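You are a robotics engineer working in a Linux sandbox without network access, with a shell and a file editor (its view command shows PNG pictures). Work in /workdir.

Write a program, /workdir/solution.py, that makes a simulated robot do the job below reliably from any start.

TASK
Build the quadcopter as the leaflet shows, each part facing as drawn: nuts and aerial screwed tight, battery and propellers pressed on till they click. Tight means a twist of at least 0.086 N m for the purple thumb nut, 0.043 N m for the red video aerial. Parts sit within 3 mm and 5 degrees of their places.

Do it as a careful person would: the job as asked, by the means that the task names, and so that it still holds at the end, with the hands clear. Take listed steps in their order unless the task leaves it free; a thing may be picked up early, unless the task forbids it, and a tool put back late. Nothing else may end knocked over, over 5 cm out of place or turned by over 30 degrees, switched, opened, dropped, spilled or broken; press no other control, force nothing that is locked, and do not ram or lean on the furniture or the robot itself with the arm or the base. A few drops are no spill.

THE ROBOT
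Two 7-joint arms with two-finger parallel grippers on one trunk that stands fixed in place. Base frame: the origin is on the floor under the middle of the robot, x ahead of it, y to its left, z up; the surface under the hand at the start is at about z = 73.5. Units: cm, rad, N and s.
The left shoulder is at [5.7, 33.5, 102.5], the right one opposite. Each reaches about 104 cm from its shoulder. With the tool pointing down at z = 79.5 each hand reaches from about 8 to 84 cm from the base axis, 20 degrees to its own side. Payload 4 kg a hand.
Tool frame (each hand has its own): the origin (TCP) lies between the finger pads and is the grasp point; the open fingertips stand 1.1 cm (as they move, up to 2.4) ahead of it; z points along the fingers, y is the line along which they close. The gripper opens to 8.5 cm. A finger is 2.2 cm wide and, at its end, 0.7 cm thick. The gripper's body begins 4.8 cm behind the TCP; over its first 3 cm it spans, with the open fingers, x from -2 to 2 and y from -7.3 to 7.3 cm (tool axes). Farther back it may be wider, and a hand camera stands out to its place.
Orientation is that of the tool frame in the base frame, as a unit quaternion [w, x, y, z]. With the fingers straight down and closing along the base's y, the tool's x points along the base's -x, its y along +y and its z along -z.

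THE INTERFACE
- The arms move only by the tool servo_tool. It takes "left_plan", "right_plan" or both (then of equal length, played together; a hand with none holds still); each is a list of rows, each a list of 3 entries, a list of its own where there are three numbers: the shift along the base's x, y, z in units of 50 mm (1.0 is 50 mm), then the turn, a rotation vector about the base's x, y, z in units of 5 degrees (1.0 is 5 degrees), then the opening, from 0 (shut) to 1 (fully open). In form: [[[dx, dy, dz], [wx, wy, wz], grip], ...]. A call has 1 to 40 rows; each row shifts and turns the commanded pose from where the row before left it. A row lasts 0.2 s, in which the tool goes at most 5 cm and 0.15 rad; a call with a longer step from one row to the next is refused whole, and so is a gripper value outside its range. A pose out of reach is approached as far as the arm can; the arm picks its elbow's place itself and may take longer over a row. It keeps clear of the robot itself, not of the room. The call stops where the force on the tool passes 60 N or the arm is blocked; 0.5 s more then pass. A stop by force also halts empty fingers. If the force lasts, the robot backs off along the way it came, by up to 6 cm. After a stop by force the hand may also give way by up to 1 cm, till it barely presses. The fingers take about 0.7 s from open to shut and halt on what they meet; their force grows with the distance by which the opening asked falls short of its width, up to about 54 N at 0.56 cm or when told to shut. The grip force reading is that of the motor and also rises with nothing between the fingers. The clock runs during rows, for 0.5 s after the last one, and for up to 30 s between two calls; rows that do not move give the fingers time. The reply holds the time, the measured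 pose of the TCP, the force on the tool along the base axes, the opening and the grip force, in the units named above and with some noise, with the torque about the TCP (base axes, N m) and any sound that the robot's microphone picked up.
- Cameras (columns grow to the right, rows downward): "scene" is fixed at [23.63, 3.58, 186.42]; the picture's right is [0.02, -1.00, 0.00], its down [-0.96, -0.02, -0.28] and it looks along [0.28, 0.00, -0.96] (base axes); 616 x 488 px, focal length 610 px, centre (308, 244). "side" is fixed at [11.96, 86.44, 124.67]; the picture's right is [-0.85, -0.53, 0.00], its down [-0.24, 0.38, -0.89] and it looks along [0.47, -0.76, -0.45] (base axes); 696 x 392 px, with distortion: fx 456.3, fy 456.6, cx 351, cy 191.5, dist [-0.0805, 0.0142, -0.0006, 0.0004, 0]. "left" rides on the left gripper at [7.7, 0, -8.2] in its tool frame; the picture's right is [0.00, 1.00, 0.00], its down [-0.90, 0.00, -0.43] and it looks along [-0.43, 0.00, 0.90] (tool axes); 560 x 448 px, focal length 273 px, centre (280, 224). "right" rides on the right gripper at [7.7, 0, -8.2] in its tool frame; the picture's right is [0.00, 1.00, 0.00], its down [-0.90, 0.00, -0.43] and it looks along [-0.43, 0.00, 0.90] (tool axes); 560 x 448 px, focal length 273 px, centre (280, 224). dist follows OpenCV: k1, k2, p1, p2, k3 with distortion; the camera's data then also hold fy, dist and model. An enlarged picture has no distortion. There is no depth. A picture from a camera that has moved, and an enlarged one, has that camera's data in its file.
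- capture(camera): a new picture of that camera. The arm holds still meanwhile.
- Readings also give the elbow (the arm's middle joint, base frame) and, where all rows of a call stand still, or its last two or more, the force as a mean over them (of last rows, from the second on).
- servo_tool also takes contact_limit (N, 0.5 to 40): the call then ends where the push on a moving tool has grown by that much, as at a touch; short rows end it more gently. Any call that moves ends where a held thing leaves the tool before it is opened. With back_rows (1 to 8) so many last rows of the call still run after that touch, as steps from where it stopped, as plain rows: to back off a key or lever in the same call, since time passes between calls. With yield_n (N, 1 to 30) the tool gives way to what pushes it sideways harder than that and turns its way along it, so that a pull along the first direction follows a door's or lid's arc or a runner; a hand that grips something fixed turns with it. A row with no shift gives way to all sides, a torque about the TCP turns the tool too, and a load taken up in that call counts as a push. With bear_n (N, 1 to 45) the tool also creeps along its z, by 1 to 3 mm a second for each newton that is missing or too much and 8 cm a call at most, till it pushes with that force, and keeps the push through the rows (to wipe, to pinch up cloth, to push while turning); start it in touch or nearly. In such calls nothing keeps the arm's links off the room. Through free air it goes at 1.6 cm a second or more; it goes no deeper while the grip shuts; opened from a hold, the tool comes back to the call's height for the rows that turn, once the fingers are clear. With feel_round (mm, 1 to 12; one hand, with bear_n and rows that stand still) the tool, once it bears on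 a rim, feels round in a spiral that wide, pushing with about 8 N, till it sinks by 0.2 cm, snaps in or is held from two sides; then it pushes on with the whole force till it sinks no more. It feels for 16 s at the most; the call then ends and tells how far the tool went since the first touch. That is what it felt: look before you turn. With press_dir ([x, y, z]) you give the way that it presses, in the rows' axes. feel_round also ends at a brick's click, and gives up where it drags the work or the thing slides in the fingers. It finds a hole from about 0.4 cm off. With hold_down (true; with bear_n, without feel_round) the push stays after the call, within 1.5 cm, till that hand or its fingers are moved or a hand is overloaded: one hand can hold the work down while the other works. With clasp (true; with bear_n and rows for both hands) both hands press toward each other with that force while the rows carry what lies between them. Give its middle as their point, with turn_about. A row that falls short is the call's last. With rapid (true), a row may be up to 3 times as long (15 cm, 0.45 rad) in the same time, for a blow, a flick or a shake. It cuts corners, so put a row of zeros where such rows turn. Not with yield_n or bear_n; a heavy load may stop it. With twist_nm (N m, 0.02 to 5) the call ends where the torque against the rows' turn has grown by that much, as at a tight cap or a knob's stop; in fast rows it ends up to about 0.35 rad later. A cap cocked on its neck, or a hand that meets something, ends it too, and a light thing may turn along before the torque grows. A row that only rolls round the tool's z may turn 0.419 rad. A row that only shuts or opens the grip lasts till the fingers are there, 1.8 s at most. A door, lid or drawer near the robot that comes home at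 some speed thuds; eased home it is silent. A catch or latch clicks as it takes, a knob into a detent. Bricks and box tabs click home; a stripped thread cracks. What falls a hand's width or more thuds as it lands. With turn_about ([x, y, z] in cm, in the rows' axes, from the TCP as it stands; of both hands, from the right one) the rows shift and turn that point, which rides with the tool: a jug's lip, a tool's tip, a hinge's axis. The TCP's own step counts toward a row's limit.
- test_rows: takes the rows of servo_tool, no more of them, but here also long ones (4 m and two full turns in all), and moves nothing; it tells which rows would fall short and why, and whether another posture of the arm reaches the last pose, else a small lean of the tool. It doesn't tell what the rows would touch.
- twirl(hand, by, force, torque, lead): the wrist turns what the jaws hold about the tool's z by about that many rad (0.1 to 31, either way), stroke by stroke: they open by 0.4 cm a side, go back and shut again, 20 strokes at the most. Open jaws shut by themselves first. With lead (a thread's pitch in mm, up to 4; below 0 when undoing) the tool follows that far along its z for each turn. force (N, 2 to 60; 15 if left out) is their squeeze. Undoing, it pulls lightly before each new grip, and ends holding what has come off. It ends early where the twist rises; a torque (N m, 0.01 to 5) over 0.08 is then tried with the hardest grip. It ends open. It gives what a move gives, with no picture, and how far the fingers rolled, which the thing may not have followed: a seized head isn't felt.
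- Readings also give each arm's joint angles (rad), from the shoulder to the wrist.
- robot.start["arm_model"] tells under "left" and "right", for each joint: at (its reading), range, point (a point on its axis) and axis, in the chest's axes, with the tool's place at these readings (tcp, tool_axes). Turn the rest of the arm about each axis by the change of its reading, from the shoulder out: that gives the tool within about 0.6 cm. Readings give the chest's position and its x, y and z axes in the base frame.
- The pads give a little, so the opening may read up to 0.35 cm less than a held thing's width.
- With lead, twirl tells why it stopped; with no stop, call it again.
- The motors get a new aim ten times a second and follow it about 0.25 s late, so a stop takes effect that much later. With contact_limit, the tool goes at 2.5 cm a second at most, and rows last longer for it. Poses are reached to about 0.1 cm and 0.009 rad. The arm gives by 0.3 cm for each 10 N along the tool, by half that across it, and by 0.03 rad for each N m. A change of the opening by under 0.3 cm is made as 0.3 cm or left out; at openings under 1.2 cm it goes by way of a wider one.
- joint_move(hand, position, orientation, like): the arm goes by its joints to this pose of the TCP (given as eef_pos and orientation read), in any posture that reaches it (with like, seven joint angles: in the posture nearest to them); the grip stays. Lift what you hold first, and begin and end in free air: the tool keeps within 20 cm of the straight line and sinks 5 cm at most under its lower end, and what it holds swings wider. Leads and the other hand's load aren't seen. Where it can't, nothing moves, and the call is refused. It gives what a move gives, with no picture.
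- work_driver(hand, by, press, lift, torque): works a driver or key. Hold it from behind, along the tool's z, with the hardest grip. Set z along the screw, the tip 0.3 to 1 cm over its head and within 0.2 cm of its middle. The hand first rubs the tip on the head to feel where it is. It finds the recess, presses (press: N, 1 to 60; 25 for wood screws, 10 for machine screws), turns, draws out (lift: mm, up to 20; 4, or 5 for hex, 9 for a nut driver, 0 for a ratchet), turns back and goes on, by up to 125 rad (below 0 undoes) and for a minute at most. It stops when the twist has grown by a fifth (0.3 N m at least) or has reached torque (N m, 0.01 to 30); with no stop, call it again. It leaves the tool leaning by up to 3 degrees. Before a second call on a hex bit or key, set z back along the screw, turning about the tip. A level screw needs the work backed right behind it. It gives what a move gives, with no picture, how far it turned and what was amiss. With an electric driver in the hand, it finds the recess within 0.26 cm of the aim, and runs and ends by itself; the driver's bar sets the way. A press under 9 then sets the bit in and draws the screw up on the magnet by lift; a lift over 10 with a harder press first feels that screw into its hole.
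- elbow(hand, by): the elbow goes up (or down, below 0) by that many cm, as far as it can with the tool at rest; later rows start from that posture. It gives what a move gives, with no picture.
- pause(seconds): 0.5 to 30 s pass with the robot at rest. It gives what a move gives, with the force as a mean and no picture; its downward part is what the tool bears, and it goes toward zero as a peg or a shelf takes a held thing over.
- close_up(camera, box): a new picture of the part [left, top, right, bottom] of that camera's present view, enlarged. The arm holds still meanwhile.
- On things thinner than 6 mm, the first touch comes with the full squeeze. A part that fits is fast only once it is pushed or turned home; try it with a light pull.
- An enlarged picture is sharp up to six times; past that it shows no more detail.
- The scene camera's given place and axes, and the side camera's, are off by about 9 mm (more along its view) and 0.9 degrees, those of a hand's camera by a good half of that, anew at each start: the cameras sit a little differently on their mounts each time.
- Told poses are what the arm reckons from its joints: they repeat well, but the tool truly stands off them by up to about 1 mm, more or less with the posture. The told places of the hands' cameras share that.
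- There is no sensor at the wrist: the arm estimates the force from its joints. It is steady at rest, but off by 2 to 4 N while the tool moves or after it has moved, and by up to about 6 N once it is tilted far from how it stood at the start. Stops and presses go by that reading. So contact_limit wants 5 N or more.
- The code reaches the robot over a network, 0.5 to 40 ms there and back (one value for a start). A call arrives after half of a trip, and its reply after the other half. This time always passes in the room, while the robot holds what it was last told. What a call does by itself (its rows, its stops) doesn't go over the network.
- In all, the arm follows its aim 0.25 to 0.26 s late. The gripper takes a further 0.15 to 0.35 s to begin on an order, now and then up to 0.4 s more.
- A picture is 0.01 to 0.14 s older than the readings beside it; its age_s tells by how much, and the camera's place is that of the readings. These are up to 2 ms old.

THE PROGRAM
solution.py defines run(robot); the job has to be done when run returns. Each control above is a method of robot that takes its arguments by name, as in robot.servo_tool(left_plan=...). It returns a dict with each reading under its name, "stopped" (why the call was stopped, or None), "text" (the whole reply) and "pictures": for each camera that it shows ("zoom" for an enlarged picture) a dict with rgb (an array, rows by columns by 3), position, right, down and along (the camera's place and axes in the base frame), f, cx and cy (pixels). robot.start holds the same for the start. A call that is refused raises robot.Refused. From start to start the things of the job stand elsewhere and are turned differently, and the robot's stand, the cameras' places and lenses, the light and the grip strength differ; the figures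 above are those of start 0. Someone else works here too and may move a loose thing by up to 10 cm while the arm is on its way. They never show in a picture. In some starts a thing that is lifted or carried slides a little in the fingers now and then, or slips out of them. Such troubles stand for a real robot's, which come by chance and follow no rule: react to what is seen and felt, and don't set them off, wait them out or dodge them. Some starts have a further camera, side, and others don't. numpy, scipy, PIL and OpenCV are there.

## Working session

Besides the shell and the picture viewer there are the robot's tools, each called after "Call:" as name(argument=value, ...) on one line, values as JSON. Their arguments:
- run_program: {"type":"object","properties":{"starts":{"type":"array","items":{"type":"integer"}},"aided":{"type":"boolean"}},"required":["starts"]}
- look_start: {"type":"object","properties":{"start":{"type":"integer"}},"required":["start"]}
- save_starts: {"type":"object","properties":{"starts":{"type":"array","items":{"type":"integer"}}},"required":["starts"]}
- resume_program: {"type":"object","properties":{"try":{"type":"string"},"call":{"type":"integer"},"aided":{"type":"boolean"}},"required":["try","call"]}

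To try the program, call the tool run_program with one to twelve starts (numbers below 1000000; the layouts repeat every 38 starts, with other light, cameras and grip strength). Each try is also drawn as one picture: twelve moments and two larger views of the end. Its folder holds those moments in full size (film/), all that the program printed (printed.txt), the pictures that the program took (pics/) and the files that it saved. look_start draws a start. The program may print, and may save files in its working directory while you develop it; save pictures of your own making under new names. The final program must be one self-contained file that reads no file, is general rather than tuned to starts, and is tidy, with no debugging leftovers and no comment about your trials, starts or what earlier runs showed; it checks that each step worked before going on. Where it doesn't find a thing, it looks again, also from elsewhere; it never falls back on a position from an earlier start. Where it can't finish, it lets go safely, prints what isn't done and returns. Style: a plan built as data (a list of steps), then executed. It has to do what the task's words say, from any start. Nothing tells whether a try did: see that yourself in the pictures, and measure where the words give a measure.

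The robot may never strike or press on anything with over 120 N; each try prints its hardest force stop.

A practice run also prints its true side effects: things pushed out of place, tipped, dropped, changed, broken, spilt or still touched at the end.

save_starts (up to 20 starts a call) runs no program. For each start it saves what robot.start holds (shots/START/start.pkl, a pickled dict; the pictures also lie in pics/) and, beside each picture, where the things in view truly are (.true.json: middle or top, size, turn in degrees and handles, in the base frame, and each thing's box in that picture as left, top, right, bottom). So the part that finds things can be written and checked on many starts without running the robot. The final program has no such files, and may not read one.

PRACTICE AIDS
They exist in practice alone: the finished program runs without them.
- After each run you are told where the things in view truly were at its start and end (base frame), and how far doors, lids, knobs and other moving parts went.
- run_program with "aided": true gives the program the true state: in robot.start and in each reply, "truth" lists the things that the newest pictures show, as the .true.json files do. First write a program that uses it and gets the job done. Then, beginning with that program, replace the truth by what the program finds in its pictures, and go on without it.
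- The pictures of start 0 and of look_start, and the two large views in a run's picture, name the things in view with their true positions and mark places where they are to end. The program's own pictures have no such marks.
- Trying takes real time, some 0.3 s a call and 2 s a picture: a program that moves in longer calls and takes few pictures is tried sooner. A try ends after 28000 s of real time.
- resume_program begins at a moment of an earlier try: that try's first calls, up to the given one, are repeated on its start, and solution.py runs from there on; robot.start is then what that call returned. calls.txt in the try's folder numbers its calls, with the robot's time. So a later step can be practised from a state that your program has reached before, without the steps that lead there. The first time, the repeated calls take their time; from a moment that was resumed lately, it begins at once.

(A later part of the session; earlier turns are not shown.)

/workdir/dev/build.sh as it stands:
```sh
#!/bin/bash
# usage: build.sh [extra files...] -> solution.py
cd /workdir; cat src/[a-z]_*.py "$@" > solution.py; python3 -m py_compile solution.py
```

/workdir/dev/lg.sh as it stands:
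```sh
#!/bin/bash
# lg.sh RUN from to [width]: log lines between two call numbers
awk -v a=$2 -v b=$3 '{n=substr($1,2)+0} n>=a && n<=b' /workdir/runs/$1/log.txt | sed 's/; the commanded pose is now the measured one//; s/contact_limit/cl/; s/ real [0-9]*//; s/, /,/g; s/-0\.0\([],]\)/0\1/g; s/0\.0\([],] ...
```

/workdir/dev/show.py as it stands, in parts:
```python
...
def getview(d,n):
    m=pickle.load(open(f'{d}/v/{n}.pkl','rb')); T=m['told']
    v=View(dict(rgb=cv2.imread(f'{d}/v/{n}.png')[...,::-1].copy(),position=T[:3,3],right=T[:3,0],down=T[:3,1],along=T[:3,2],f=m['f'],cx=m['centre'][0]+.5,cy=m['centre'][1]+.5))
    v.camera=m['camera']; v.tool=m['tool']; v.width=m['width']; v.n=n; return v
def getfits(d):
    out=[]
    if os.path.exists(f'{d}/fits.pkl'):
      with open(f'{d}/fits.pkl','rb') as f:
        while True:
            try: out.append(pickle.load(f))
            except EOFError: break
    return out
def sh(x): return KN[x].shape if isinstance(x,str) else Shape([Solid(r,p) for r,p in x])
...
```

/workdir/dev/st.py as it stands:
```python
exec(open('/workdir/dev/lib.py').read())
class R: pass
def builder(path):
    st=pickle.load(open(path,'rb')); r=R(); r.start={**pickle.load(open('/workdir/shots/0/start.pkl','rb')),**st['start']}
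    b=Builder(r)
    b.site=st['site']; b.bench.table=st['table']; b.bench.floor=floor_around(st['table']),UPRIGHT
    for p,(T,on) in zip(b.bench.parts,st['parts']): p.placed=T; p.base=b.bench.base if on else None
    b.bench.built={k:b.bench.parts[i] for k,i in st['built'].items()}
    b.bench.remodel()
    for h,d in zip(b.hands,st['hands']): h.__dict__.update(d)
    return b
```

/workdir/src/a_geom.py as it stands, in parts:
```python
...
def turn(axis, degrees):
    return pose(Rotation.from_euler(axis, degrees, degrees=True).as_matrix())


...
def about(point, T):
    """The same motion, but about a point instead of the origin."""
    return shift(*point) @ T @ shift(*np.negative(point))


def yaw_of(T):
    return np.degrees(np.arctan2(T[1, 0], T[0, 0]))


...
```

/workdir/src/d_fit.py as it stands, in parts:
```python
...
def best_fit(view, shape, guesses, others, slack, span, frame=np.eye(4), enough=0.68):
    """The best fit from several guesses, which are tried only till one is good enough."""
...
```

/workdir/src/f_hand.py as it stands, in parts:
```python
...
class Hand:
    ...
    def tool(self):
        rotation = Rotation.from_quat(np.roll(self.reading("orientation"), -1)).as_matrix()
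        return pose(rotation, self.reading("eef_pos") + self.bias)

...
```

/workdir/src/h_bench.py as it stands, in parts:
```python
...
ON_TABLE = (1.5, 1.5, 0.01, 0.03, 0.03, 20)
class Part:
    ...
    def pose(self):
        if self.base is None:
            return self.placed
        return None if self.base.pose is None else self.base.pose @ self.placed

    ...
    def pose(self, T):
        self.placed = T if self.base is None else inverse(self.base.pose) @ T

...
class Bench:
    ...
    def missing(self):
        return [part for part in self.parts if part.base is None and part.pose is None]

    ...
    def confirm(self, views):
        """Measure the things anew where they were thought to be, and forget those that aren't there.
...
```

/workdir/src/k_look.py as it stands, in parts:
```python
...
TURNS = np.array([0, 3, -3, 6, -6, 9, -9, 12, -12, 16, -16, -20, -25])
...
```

```bash
cd /workdir; bash dev/lg.sh 047_start128 707 760 170 | grep -v "fit#" | cut -c1-150 | grep -v "^\[7[2-4][0-9]\] [lr]" | head -24; cat > dev/t15.py <<'E'
import sys; sys.argv=['x']
__name__='x'
exec(open('/workdir/dev/show.py').read()); exec(open('/workdir/dev/st.py').read())
d='/workdir/runs/044_start125'
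ns=sorted(int(os.path.basename(p)[:-4]) for p in glob.glob(d+'/v/*.pkl'))
b=builder(d+'/state_341.pkl'); vs=[getview(d,n) for n in ns if 312<n<=341]
print(len(vs),b.bench.base.pose[:2,3],yaw_of(b.bench.base.pose)); b.bench.confirm(vs); print(b.bench.base.pose[:2,3],yaw_of(b.bench.base.pose),[p.kind.name for p in b.bench.missing()])
f=[f for f in getfits(d) if f['n']==310][0]; v=getview(d,310)
r=best_fit(v,sh(f['shape']),[about(v.tool[:3,3],turn('z',a))@f['guess'] for a in TURNS],[(sh(s),T) for s,T in f['others']],ON_TABLE,0.8)
print(r.score,r.pose[:2,3],yaw_of(r.pose))
E
python3 dev/t15.py
```

```text
[708] > mount rear left propeller
[708] > drag_drone
[709] l 22  t1973 p[48.81,15.92,85.37] e[0,0,0] w3.93 F[-0.6,0.5,0.5]
[711] l 2  t1974 p[48.95,15.83,83.46] e[0,0.01,0] w2.9 F[-1.6,1.9,0.6]
[712] l 3 {'cl': 8} t1975 p[48.95,15.75,80.98] e[-0.01,-0.06,0.03] w2.9 F[-1.3,0.9,1.0]
[713] l 1  t1976 p[48.95,15.75,80.98] e[-0.01,-0.06,0.03] w1.39 F[-1.3,1.0,1.2]
[714] l 7 {'cl': 15} t1978 p[47.28,12.83,80.97] e[0.07,0.05,0.02] w1.35 F[0.5,2.8,0.3]
[715] l 1  t1980 p[47.18,12.8,80.98] e[-0.03,0.02,0.03] w2.9 F[-1.9,0.2,0.2]
[716] l 2  t1980 p[47.22,12.88,85.54] e[0.03,0.09,0.09] w2.9 F[-0.8,0.7,-0.3]
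[716] > review
[717] l 8  t1983 p[47.16,12.84,111.97] e[-0.03,0.05,0.06] w2.9 F[-0.8,-0.5,0.6]
[718] l joint_move {'hand': 'left','position': [45,32,112.0],'orientation': [0,0,1,0],'like': [-0.2,0.5,-0.8,1.3,0.3,1.4,2.5]} t1992 p[44.94,32.07,112
[719] l 39  t2002 p[55.15,56.15,111.99] e[0.15,0.15,-0.01] w8.51 F[-1.0,-0.2,0.2]
[745] WORLD leaflet[86.6,-2.5,0.4] bottom plate[59.6,11.2,-141.9] yellow propeller[39.5,-15.8,16.8] blue propeller[43.6,-32.8,61.5] stand[66.1,26.7,-0
[745] STATE review 
[745] > take yellow propeller[39.5,-15.8,74.6] left lean0/0 open2.9 cost0.52
[750] l 3 {'cl': 8} t2053 p[38.09,-15.98,76.71] e[0.2,0.23,0.03] w2.9 F[-0.9,1.0,0.3]
[751] l 1  t2055 p[38.09,-15.99,76.71] e[0.2,0.22,0.03] w1.35 F[-1.1,0.8,0.6]
[753] l 1  t2055 p[38.06,-16.02,78.17] e[0.19,0.22,-0.01] w1.35 F[-0.6,0,-0.9]
[753] < take 1.0
[754] l 25  t2062 p[72.02,9.69,82.69] e[0.17,0.14,-0.01] w1.35 F[-1.3,0.5,0.2]
[754] > line_up
[756] l 1  t2063 p[72.17,10.05,82.02] e[0.23,0.22,0] w1.35 F[-0.4,0.8,-0.2]
[758] l 1  t2064 p[72.07,9.87,82.01] e[0.18,0.15,-0.01] w1.35 F[-0.9,0.8,0.4]
16 [48.42779138 -2.45678484] 166.09880419621808
[48.80605209 -0.891148  ] 177.98797889963487 []
0.7910863509749304 [48.91147737 -0.95977887] 178.70457887399928
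```

```bash
cd /workdir && ls && ls src dev && wc -l src/*.py
```

```text
__pycache__
bak
dev
pics
runs
shots
solution.py
src
start0
dev:
ba.py
ba0.pkl
bench.py
bench_cases.pkl
build.sh
dbg.py
drop.py
ed.py
leaf1.png
leaf2.png
lg.sh
lib.py
lib0.py
lib1.py
m.png
m1.png
m2.png
montage.py
ortho.py
p1.py
pmodels.py
quick.py
show.py
show1.py
slides.py
snap.sh
st.py
sum.sh
t1.py
t10.py
t11.py
t12.py
t13.py
t14.py
t15.py
t2.py
t3.py
t4.py
t5.py
t5a.txt
t6.py
t7.py
t8.py
t8a.txt
t8b.txt
t9.py
tw.py
v1.py
views0.pkl
x1.py
x2.py
x3.py
x_collect.py

src:
a_geom.py
b_solid.py
c_parts.py
d_fit.py
e_find.py
e_stray.py
f_hand.py
g_kinds.py
h_bench.py
i_choose.py
j_move.py
k_look.py
l_handle.py
m_build.py
z_run.py
    82 src/a_geom.py
   141 src/b_solid.py
   139 src/c_parts.py
   206 src/d_fit.py
   184 src/e_find.py
   130 src/e_stray.py
   213 src/f_hand.py
   143 src/g_kinds.py
   135 src/h_bench.py
   315 src/i_choose.py
    64 src/j_move.py
   199 src/k_look.py
   190 src/l_handle.py
   251 src/m_build.py
    33 src/z_run.py
  2425 total
```

```bash
cd /workdir && cat src/m_build.py src/z_run.py
```

```text
# ----------------------------------------------------------------------------
# Building: mounting one part after the other.
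# ----------------------------------------------------------------------------

PITCH = 0.7
SNUG, TIGHT, AMPLE = 0.05, 0.13, 0.3


class Mounting:
    """One step of the plan, done with a part that the hand has taken."""

    def __init__(self, handler, step, transfer):
        self.handler, self.step, self.hand = handler, step, transfer.hand
        self.part, self.host = transfer.part, handler.bench.built[step.host]
        self.seat_on_host = inverse(self.host.pose) @ transfer.goal

    @property
    def seat(self):
        return self.host.pose @ self.seat_on_host

    @property
    def clicked(self):
        return any(hand.clicked for hand in self.handler.hands)

    def insert(self):
        """Lower the load over its pins. Once it is on them it is not pulled back, as the drone might come with it."""
        hand, step = self.hand, self.step
        self.handler.travel(hand, shift(z=step.lead + 1.0) @ self.seat @ inverse(hand.load_pose))
        for _ in range(4):
            height = self.settle(self.line_up())
            if step.kind is NUT and height < 0.17:
                hand.load_pose, hand.origin = hand.load_pose @ NUT_TURNED_OVER, hand.origin @ NUT_TURNED_OVER
                raise Trouble(f"the {step.name} is upside down, as it meets no thread")
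            if height < max(step.stop + 0.25, step.lead - 0.4):
                self.part.pose = hand.tool @ hand.load_pose
                self.part.ride_on(self.handler.bench.base)
                return
            hand.slide((step.lead + 0.6 - height) * UP)
        raise Trouble(f"the {step.name} does not go down onto its seat")

    def settle(self, goal):
        """Lower the load, feeling round with a light push if it catches; how high above the goal it is then."""
        hand = self.hand
        if self.handler.lower(hand, goal) > self.step.stop + 0.25:
            hand.play([hand.row()] * 3, bear_n=7, feel_round=2)
            hand.bear(1)
            self.handler.check_load(hand)
        return self.handler.height_over(hand, goal)

    def line_up(self):
        """Bring the load just over its seat, by pictures that show both; the pose to lower it to."""
        hand, part = self.hand, self.part
        for attempt in range(4):
            view = hand.shoot_at(np.r_[self.host.cloud, apply(hand.tool @ hand.load_pose, part.shape.points)], 0.3)
            self.handler.measure_load(hand, view)
            self.handler.measure_host(hand, view, self.host, 0.3 if attempt else 1.0)
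            goal = self.seat
            if not part.kind.period:
                goal = goal @ turn("z", yaw_of(inverse(goal) @ part.pose))
            off = inverse(goal) @ part.pose
            if attempt and np.linalg.norm(off[:2, 3]) < 0.07 and abs(yaw_of(off)) < 0.7:
                break
            hand.go(shift(z=self.step.lead + 0.35) @ goal @ inverse(hand.load_pose))
            self.handler.check_load(hand)
        return goal

    def screw(self):
        """Twirl the load down till it is snug, and tighten it. Twirling a snug part would spin the whole drone."""
        hand, part = self.hand, self.part
        grip_height = hand.tool[2, 3] - part.pose[2, 3]
        hand.load = None
        for _ in range(7):
            if not part.snug:
                reply = hand.send("twirl", hand=hand.name, by=13, force=15, torque=SNUG, lead=PITCH)
                part.snug = "twist" in str(reply["stopped"])
            if self.recentre(grip_height) < 0.13 and part.snug:
                for _ in range(3):
                    if self.tighten() > TIGHT:
                        return
                    self.recentre(grip_height)
            part.snug = False
        raise Trouble(f"the {self.step.name} does not screw tight")

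    def recentre(self, grip_height):
        """Bring the open fingers squarely round the part, with room to turn; its height over the seat."""
        hand = self.hand
        hand.set_opening(max(hand.width, hand.grip.width + 0.7))
        height = self.measure()[2, 3]
        place = apply(self.seat, (0, 0, max(0, height) + grip_height))
        starts = np.array([tool_at(place, yaw_of(hand.tool @ DOWN) + back) for back in (0, 45, 90)])
        hand.go(starts[np.argmin(np.maximum(hand.strain(starts), hand.strain(starts @ turn("z", self.step.tightening))))])
        return height

    def tighten(self):
        """Turn on with the hardest grip, pushing so that the drone does not turn along; how far the twist rose (N m)."""
        hand, step = self.hand, self.step

        def twist_after(degrees):
            hand.play([hand.row(rotation=-np.radians(degrees) * UP)], bear_n=step.push)
            return hand.reading("wrist_torque")[2]

        hand.set_opening(0)
        hand.bear(step.push)
        at_rest = np.mean([twist_after(0) for _ in range(4)])
        twists, reached = [], 0.0
        while len(twists) < 8 and reached < AMPLE:
            twists.append(twist_after(step.tightening / 8) - at_rest)
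            reached = max(reached, sum(twists[-3:]) / 3)
        hand.bear(1)
        hand.set_opening(hand.grip.width + 0.7)
        return reached

    def square_up(self):
        """Turn the load back on its shaft if it has turned in the fingers."""
        hand = self.hand
        for _ in range(2):
            self.part.pose = hand.tool @ hand.load_pose
            load_pose = self.handler.measure_grasp(hand, self.part, hand.grip)
            hand.load_pose = hand.load_pose if load_pose is None else load_pose
            error = yaw_of(inverse(self.seat) @ hand.tool @ hand.load_pose)
            if abs(error) < 2:
                return
            hand.go(about(self.seat[:3, 3], turn("z", -error)) @ hand.tool)

    def press(self):
        """Press the load down, harder and harder, till it clicks."""
        hand = self.hand
        if self.step.kind in PROPELLERS and not self.clicked:
            self.square_up()
        for force in (20, 33, 45, 45):
            if not self.clicked:
                hand.bear(force)
        for _ in range(3):
            if not self.clicked:
                hand.slide(-0.25 * UP)
        hand.bear(1, 8)

    def measure(self):
        """Measure the part on the drone; its pose as seen from its seat."""
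        hand, part, step = self.hand, self.part, self.step
        view = hand.shoot_at(np.r_[self.host.cloud, part.cloud], 0.3)
        self.handler.measure_host(hand, view, self.host, 0.8)
        spins = (0, 8, -8, 16, -16, 24, -24) if part.kind in PROPELLERS else (0,)
        guesses = [self.seat @ flat(0, 0, spin, z) for spin in spins for z in np.arange(0, step.stop + step.lead, 0.3)]
        slack = THREADED if step.fastening == "screw" else LOOSELY_SEATED
        found = best_fit(view, part.shape, guesses, self.handler.surroundings(hand, view, part), slack, 0.4)
        if found.score < SURE:
            part.ride_on(None)
            part.pose = None
            raise Trouble(f"the {step.name} is not on its seat")
        part.pose = found.pose
        return inverse(self.seat) @ found.pose

    def sits_right(self):
        """Whether the part is on its seat. Round parts and propellers may be turned any way."""
        off = self.measure()
        return np.linalg.norm(off[:3, 3]) < 0.25 and tilt_of(off) < 4 and (abs(yaw_of(off)) < 4 or self.part.kind.period < 360)

    def finish(self):
        """Fasten the part, let go of it and check it."""
        hand, step = self.hand, self.step
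        if step.fastening == "screw":
            self.screw()
        if step.fastening == "press":
            self.press()
        self.handler.release(hand)
        if not self.sits_right():
            raise Trouble(f"the {step.name} does not sit right")
        if step.fastening == "press" and not self.clicked:
            raise Trouble(f"the {step.name} did not click")
        if step.kind not in PROPELLERS:
            self.part.pose = self.seat
        self.handler.bench.built[step.name] = self.part
        self.handler.bench.remodel()
        hand.shunned.clear()


class Builder(Handler):
    def seats(self, step):
        return [self.bench.built[step.host].pose @ step.seat @ turn("z", spin) for spin in step.kind.spins]

    def is_on_pins(self, step, part):
        """Whether a part has fallen right onto its place."""
        offsets = (inverse(seat) @ part.pose for seat in self.seats(step))
        return any(apart(part.shape, off, shift(z=off[2, 3])) < 0.8 and -0.3 < off[2, 3] < step.lead for off in offsets)

    def fetch(self, step):
        """Take up a part for a step, after moving what keeps it from going straight to its seat."""
        bench = self.bench
        for _ in range(MOST_MOVES):
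            parts = [part for part in bench.loose() if part.kind is step.kind]
            if not parts:
                raise Trouble(f"the {step.kind.name} was not found")
            self.site = np.r_[bench.base.pose[:2, 3], yaw_of(bench.base.pose)]
            seats = self.seats(step)
            options = [best_transfer(bench, self.hands, part, part.pose, seats, True) for part in parts]
            hampering = bench.neighbours(step.kind.shape, seats[0], 0.8)
            reachable = any(options) or any(best_transfer(bench, self.hands, parts[0], seat, [seat], True) for seat in seats)
            if not reachable:
                hampering += [part for part in bench.loose() if in_the_way(self.site, part, part.pose)]
            if not reachable and not hampering:
                self.drag_drone()
            elif hampering or not any(options):
                self.move_aside((hampering + parts)[0])
            elif self.take(transfer := min(filter(None, options), key=lambda option: option.cost)):
                return transfer
        raise Trouble(f"no {step.kind.name} could be taken up")

    def mount(self, step):
        bench = self.bench
        if bench.base.pose is None:
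            raise Trouble(f"the {BASE} was not found")
        for part in bench.loose():
            if part.kind is step.kind and self.is_on_pins(step, part):
                part.ride_on(bench.base)
        if bench.perched():
            return self.mend(step, bench.perched())
        transfer = self.fetch(step)
        # Should this try fail, the next one is made with another hold.
        transfer.hand.shunned.append((transfer.goal @ transfer.hold, 0.6))
        for hand in self.hands:
            hand.clicked = False
        mounting = Mounting(self, step, transfer)
        mounting.insert()
        mounting.finish()

    def mend(self, step, part):
        """Go on with a part that was left on the drone unfinished."""
        seat = min(self.seats(step), key=lambda seat: apart(part.shape, seat, part.pose))
        transfer = best_transfer(self.bench, self.hands, part, seat, [seat], True)
        if transfer is None:
            raise Trouble(f"the {step.name} can't be reached")
        mounting = Mounting(self, step, transfer)
        self.approach(transfer)
        sits_right = mounting.sits_right()
        self.grasp(transfer)
        if not sits_right:
            mounting.settle(mounting.seat)
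        mounting.finish()

    def stand_clear(self):
        for hand in self.hands:
            self.let_go(hand)
        for hand in self.hands:
            self.park(hand)

    def recover(self):
        self.stand_clear()
        self.review()


# ----------------------------------------------------------------------------
# The job.
# ----------------------------------------------------------------------------

ATTEMPTS = 10


def persist(action, remedy):
    """Try an action, with the remedy after each failure; whether it worked in the end."""
    for attempt in range(ATTEMPTS):
        try:
            if attempt:
                remedy()
            action()
            return True
        except Exception as trouble:
            report(trouble)
    return False


def report(trouble):
    print(f"Trouble: {trouble}.")


def run(robot):
    builder = Builder(robot)
    jobs = [("finding the parts", builder.survey, builder.stand_clear),
            ("clearing a place to build", builder.prepare_site, builder.recover),
            *[(f"mounting the {step.name}", partial(builder.mount, step), builder.recover) for step in PLAN]]
    while jobs and persist(*jobs[0][1:]):
        jobs.pop(0)
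    persist(builder.stand_clear, builder.stand_clear)
    print("Not done: " + ", ".join(name for name, *_ in jobs) if jobs else "The quadcopter is built.")
```

```bash
cd /workdir && dev/build.sh dev/dbg.py && python3 -c "import ast;ast.parse(open('solution.py').read())" && wc -l solution.py && cat dev/dbg.py | head -80; df -h /workdir | tail -1
```

```text
2518 solution.py
# ---- development hooks (never in the final file)
import pickle, time, os, traceback
DBG=dict(n=0,calls=0,fits=[],t0=time.time())
def _r(a,n=2): return np.round(np.asarray(a,float),n).tolist()
LOG=open('log.txt','w',buffering=1)
def log(*a): print(f"[{DBG['calls']}]",*a,file=LOG)
_fit=fit
def fit(views,shape,guess,others,slack,span,frame=np.eye(4)):
    r=_fit(views,shape,guess,others,slack,span,frame)
    import sys
    fr=sys._getframe(1)
    while fr.f_code.co_name in ('best_fit','<listcomp>'): fr=fr.f_back
    who=fr.f_code.co_name
    if who!='trial':
        name=next((k.name for k,_ in INVENTORY if k.shape is shape),'drone')
        d=inverse(guess)@r.pose; v=views[0]
        log(f"  fit#{v.n} {who} {name} score {r.score:.2f} n{r.seen} d{_r(r.pose[:3,3]-guess[:3,3])} rot{_r(np.degrees(to_step(r.pose@inverse(guess))[3:]),1)}")
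        with open('fits.pkl','ab') as f: pickle.dump(dict(n=v.n,who=who,name=name,guess=guess,pose=r.pose,slack=slack,span=span,
            shape=name if name!='drone' else [(s.rings,s.paint) for s in shape.solids],
            others=[(next((k.name for k,_ in INVENTORY if k.shape is sh),None) or [(s.rings,s.paint) for s in sh.solids],T) for sh,T in others]),f)
    return r
_shoot=Hand.shoot
def shoot(self,*a):
    v=_shoot(self,*a); DBG['calls']+=1; v.n=DBG['calls']; os.makedirs('v',exist_ok=True)
    cv2.imwrite(f'v/{v.n}.png',v.rgb[...,::-1])
    pickle.dump(dict(told=v.told,camera=v.camera,f=v.f,centre=v.centre,tool=v.tool,width=self.width,hand=self.name),open(f'v/{v.n}.pkl','wb'))
    return v
Hand.shoot=shoot
_send=Hand.send
def send(self,control,**k):
    r=_send(self,control,**k); DBG['calls']+=1
    rows=k.get(self.name+'_plan'); opts={a:b for a,b in k.items() if not a.endswith('_plan')}
    extra=[l for l in r['text'].split('\n') if not l.startswith(('left_','right_','time','chest','left joints','right joints'))]
    if not hasattr(self,'cmd') or r['stopped'] or not rows or set(opts)-{'contact_limit'}: self.cmd=np.array(self.reading('eef_pos'),float)
    else: self.cmd=self.cmd+5*np.sum([x[0] for x in rows],0)
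    log(f"{self.name[0]} {control if not rows else len(rows)} {opts or ''} t{r['time']:.0f} p{_r(self.tool[:3,3])} e{_r(self.reading('eef_pos')-self.cmd)} w{self.width} F{self.reading('contact_force')}{' T'+str(self.reading('wrist_torque')[2]) if 'bear_n' in k else ''}".replace(', ',','),*extra)
    return r
Hand.send=send
def _trace(cls,name):
    f=getattr(cls,name)
    def g(self,*a,**k):
        log('>',name,*[x.name if hasattr(x,'name') else x.kind.name+str(_r(x.middle,1) if x.pose is not None else None) if isinstance(x,Part) else f"{x.part.kind.name}{_r(x.part.middle,1)} {x.hand.name} lean{lean_of(x.part.pose@x.hold):.0f}/{lean_of(x.goal@x.hold):.0f} open{x.opening:.1f} cost{x.cost:.2f}" if isinstance(x,Transfer) else _r(x) if isinstance(x,float) else '' for x in a],f"real {time.time()-DBG['t0']:.0f}")
        r=f(self,*a,**k)
        if isinstance(r,(bool,float,np.floating,np.bool_)): log('<',name,round(float(r),3))
        if name=='measure': log('< seated',self.step.name,_r(r[:3,3]),'tilt',_r(tilt_of(r),1),'yaw',_r(yaw_of(r),1))
        if name in ('survey','review'): log('WORLD',*[f"{p.kind.name}{_r([*p.middle[:2],yaw_of(p.pose)],1) if p.pose is not None else None}" for p in self.bench.parts if p.base is None])
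        return r
    setattr(cls,name,g)
for n in ('survey','review','calibrate','take','set_down','let_go','move_aside','prepare_site','lower','mount','mend','examine','rake','drag_drone'):
    if hasattr(Builder,n): _trace(Builder,n)
for n in ('line_up','settle','screw','tighten','press','measure'): _trace(Mounting,n)
_trace(Hand,'calibrate')
def save_state(b,tag):
    st=dict(calls=DBG['calls'],site=b.site,table=b.bench.table,parts=[(p.placed,p.base is not None) for p in b.bench.parts],built={k:b.bench.parts.index(p) for k,p in b.bench.built.items()},
        hands=[dict(correction=h.correction,bias=h.bias,parked=h.parked,opening=h.opening) for h in b.hands])
    st['start']={k:b.hands[0].robot.start[k] for k in ('arm_model','pictures','chest position')}
    pickle.dump(st,open(f'state_{DBG["calls"]}.pkl','wb')); log('STATE',tag)
def load_state(b,st):
    b.site=st['site']; b.bench.table=st['table']; b.bench.floor=floor_around(st['table']),UPRIGHT; DBG['calls']=st['calls']
    for p,(T,on) in zip(b.bench.parts,st['parts']): p.placed=T; p.base=b.bench.base if on else None
    b.bench.built={k:b.bench.parts[i] for k,i in st['built'].items()}
    b.bench.remodel()
    for h,d in zip(b.hands,st['hands']): h.__dict__.update(d)
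class Proxy:
    def __init__(s,robot,extra): s.r=robot; s.start={**robot.start,**extra}
    def __getattr__(s,k): return getattr(s.r,k)
def resumed(robot,path):
    st=pickle.load(open(path,'rb')); st['calls']+=1
    b=Builder(Proxy(robot,{**robot.pause(seconds=0.5),**st['start']})); load_state(b,st); return b
def report(t):
    log('TROUBLE',t)
    if not isinstance(t,Trouble): log(traceback.format_exc()); print('BUG',DBG['calls'],repr(t)[:80])
    elif not QUIET: print(DBG['calls'],str(t)[:50])
QUIET=True
def _saving(name):
    f=getattr(Builder,name)
    def g(self,*a):
        r=f(self,*a); save_state(self,name+' '+(a[0].name if a else '')); return r
    setattr(Builder,name,g)
for n in ('survey','prepare_site','mount','review'): _saving(n)
/dev/vda        252G   22G   60G  27% /
```

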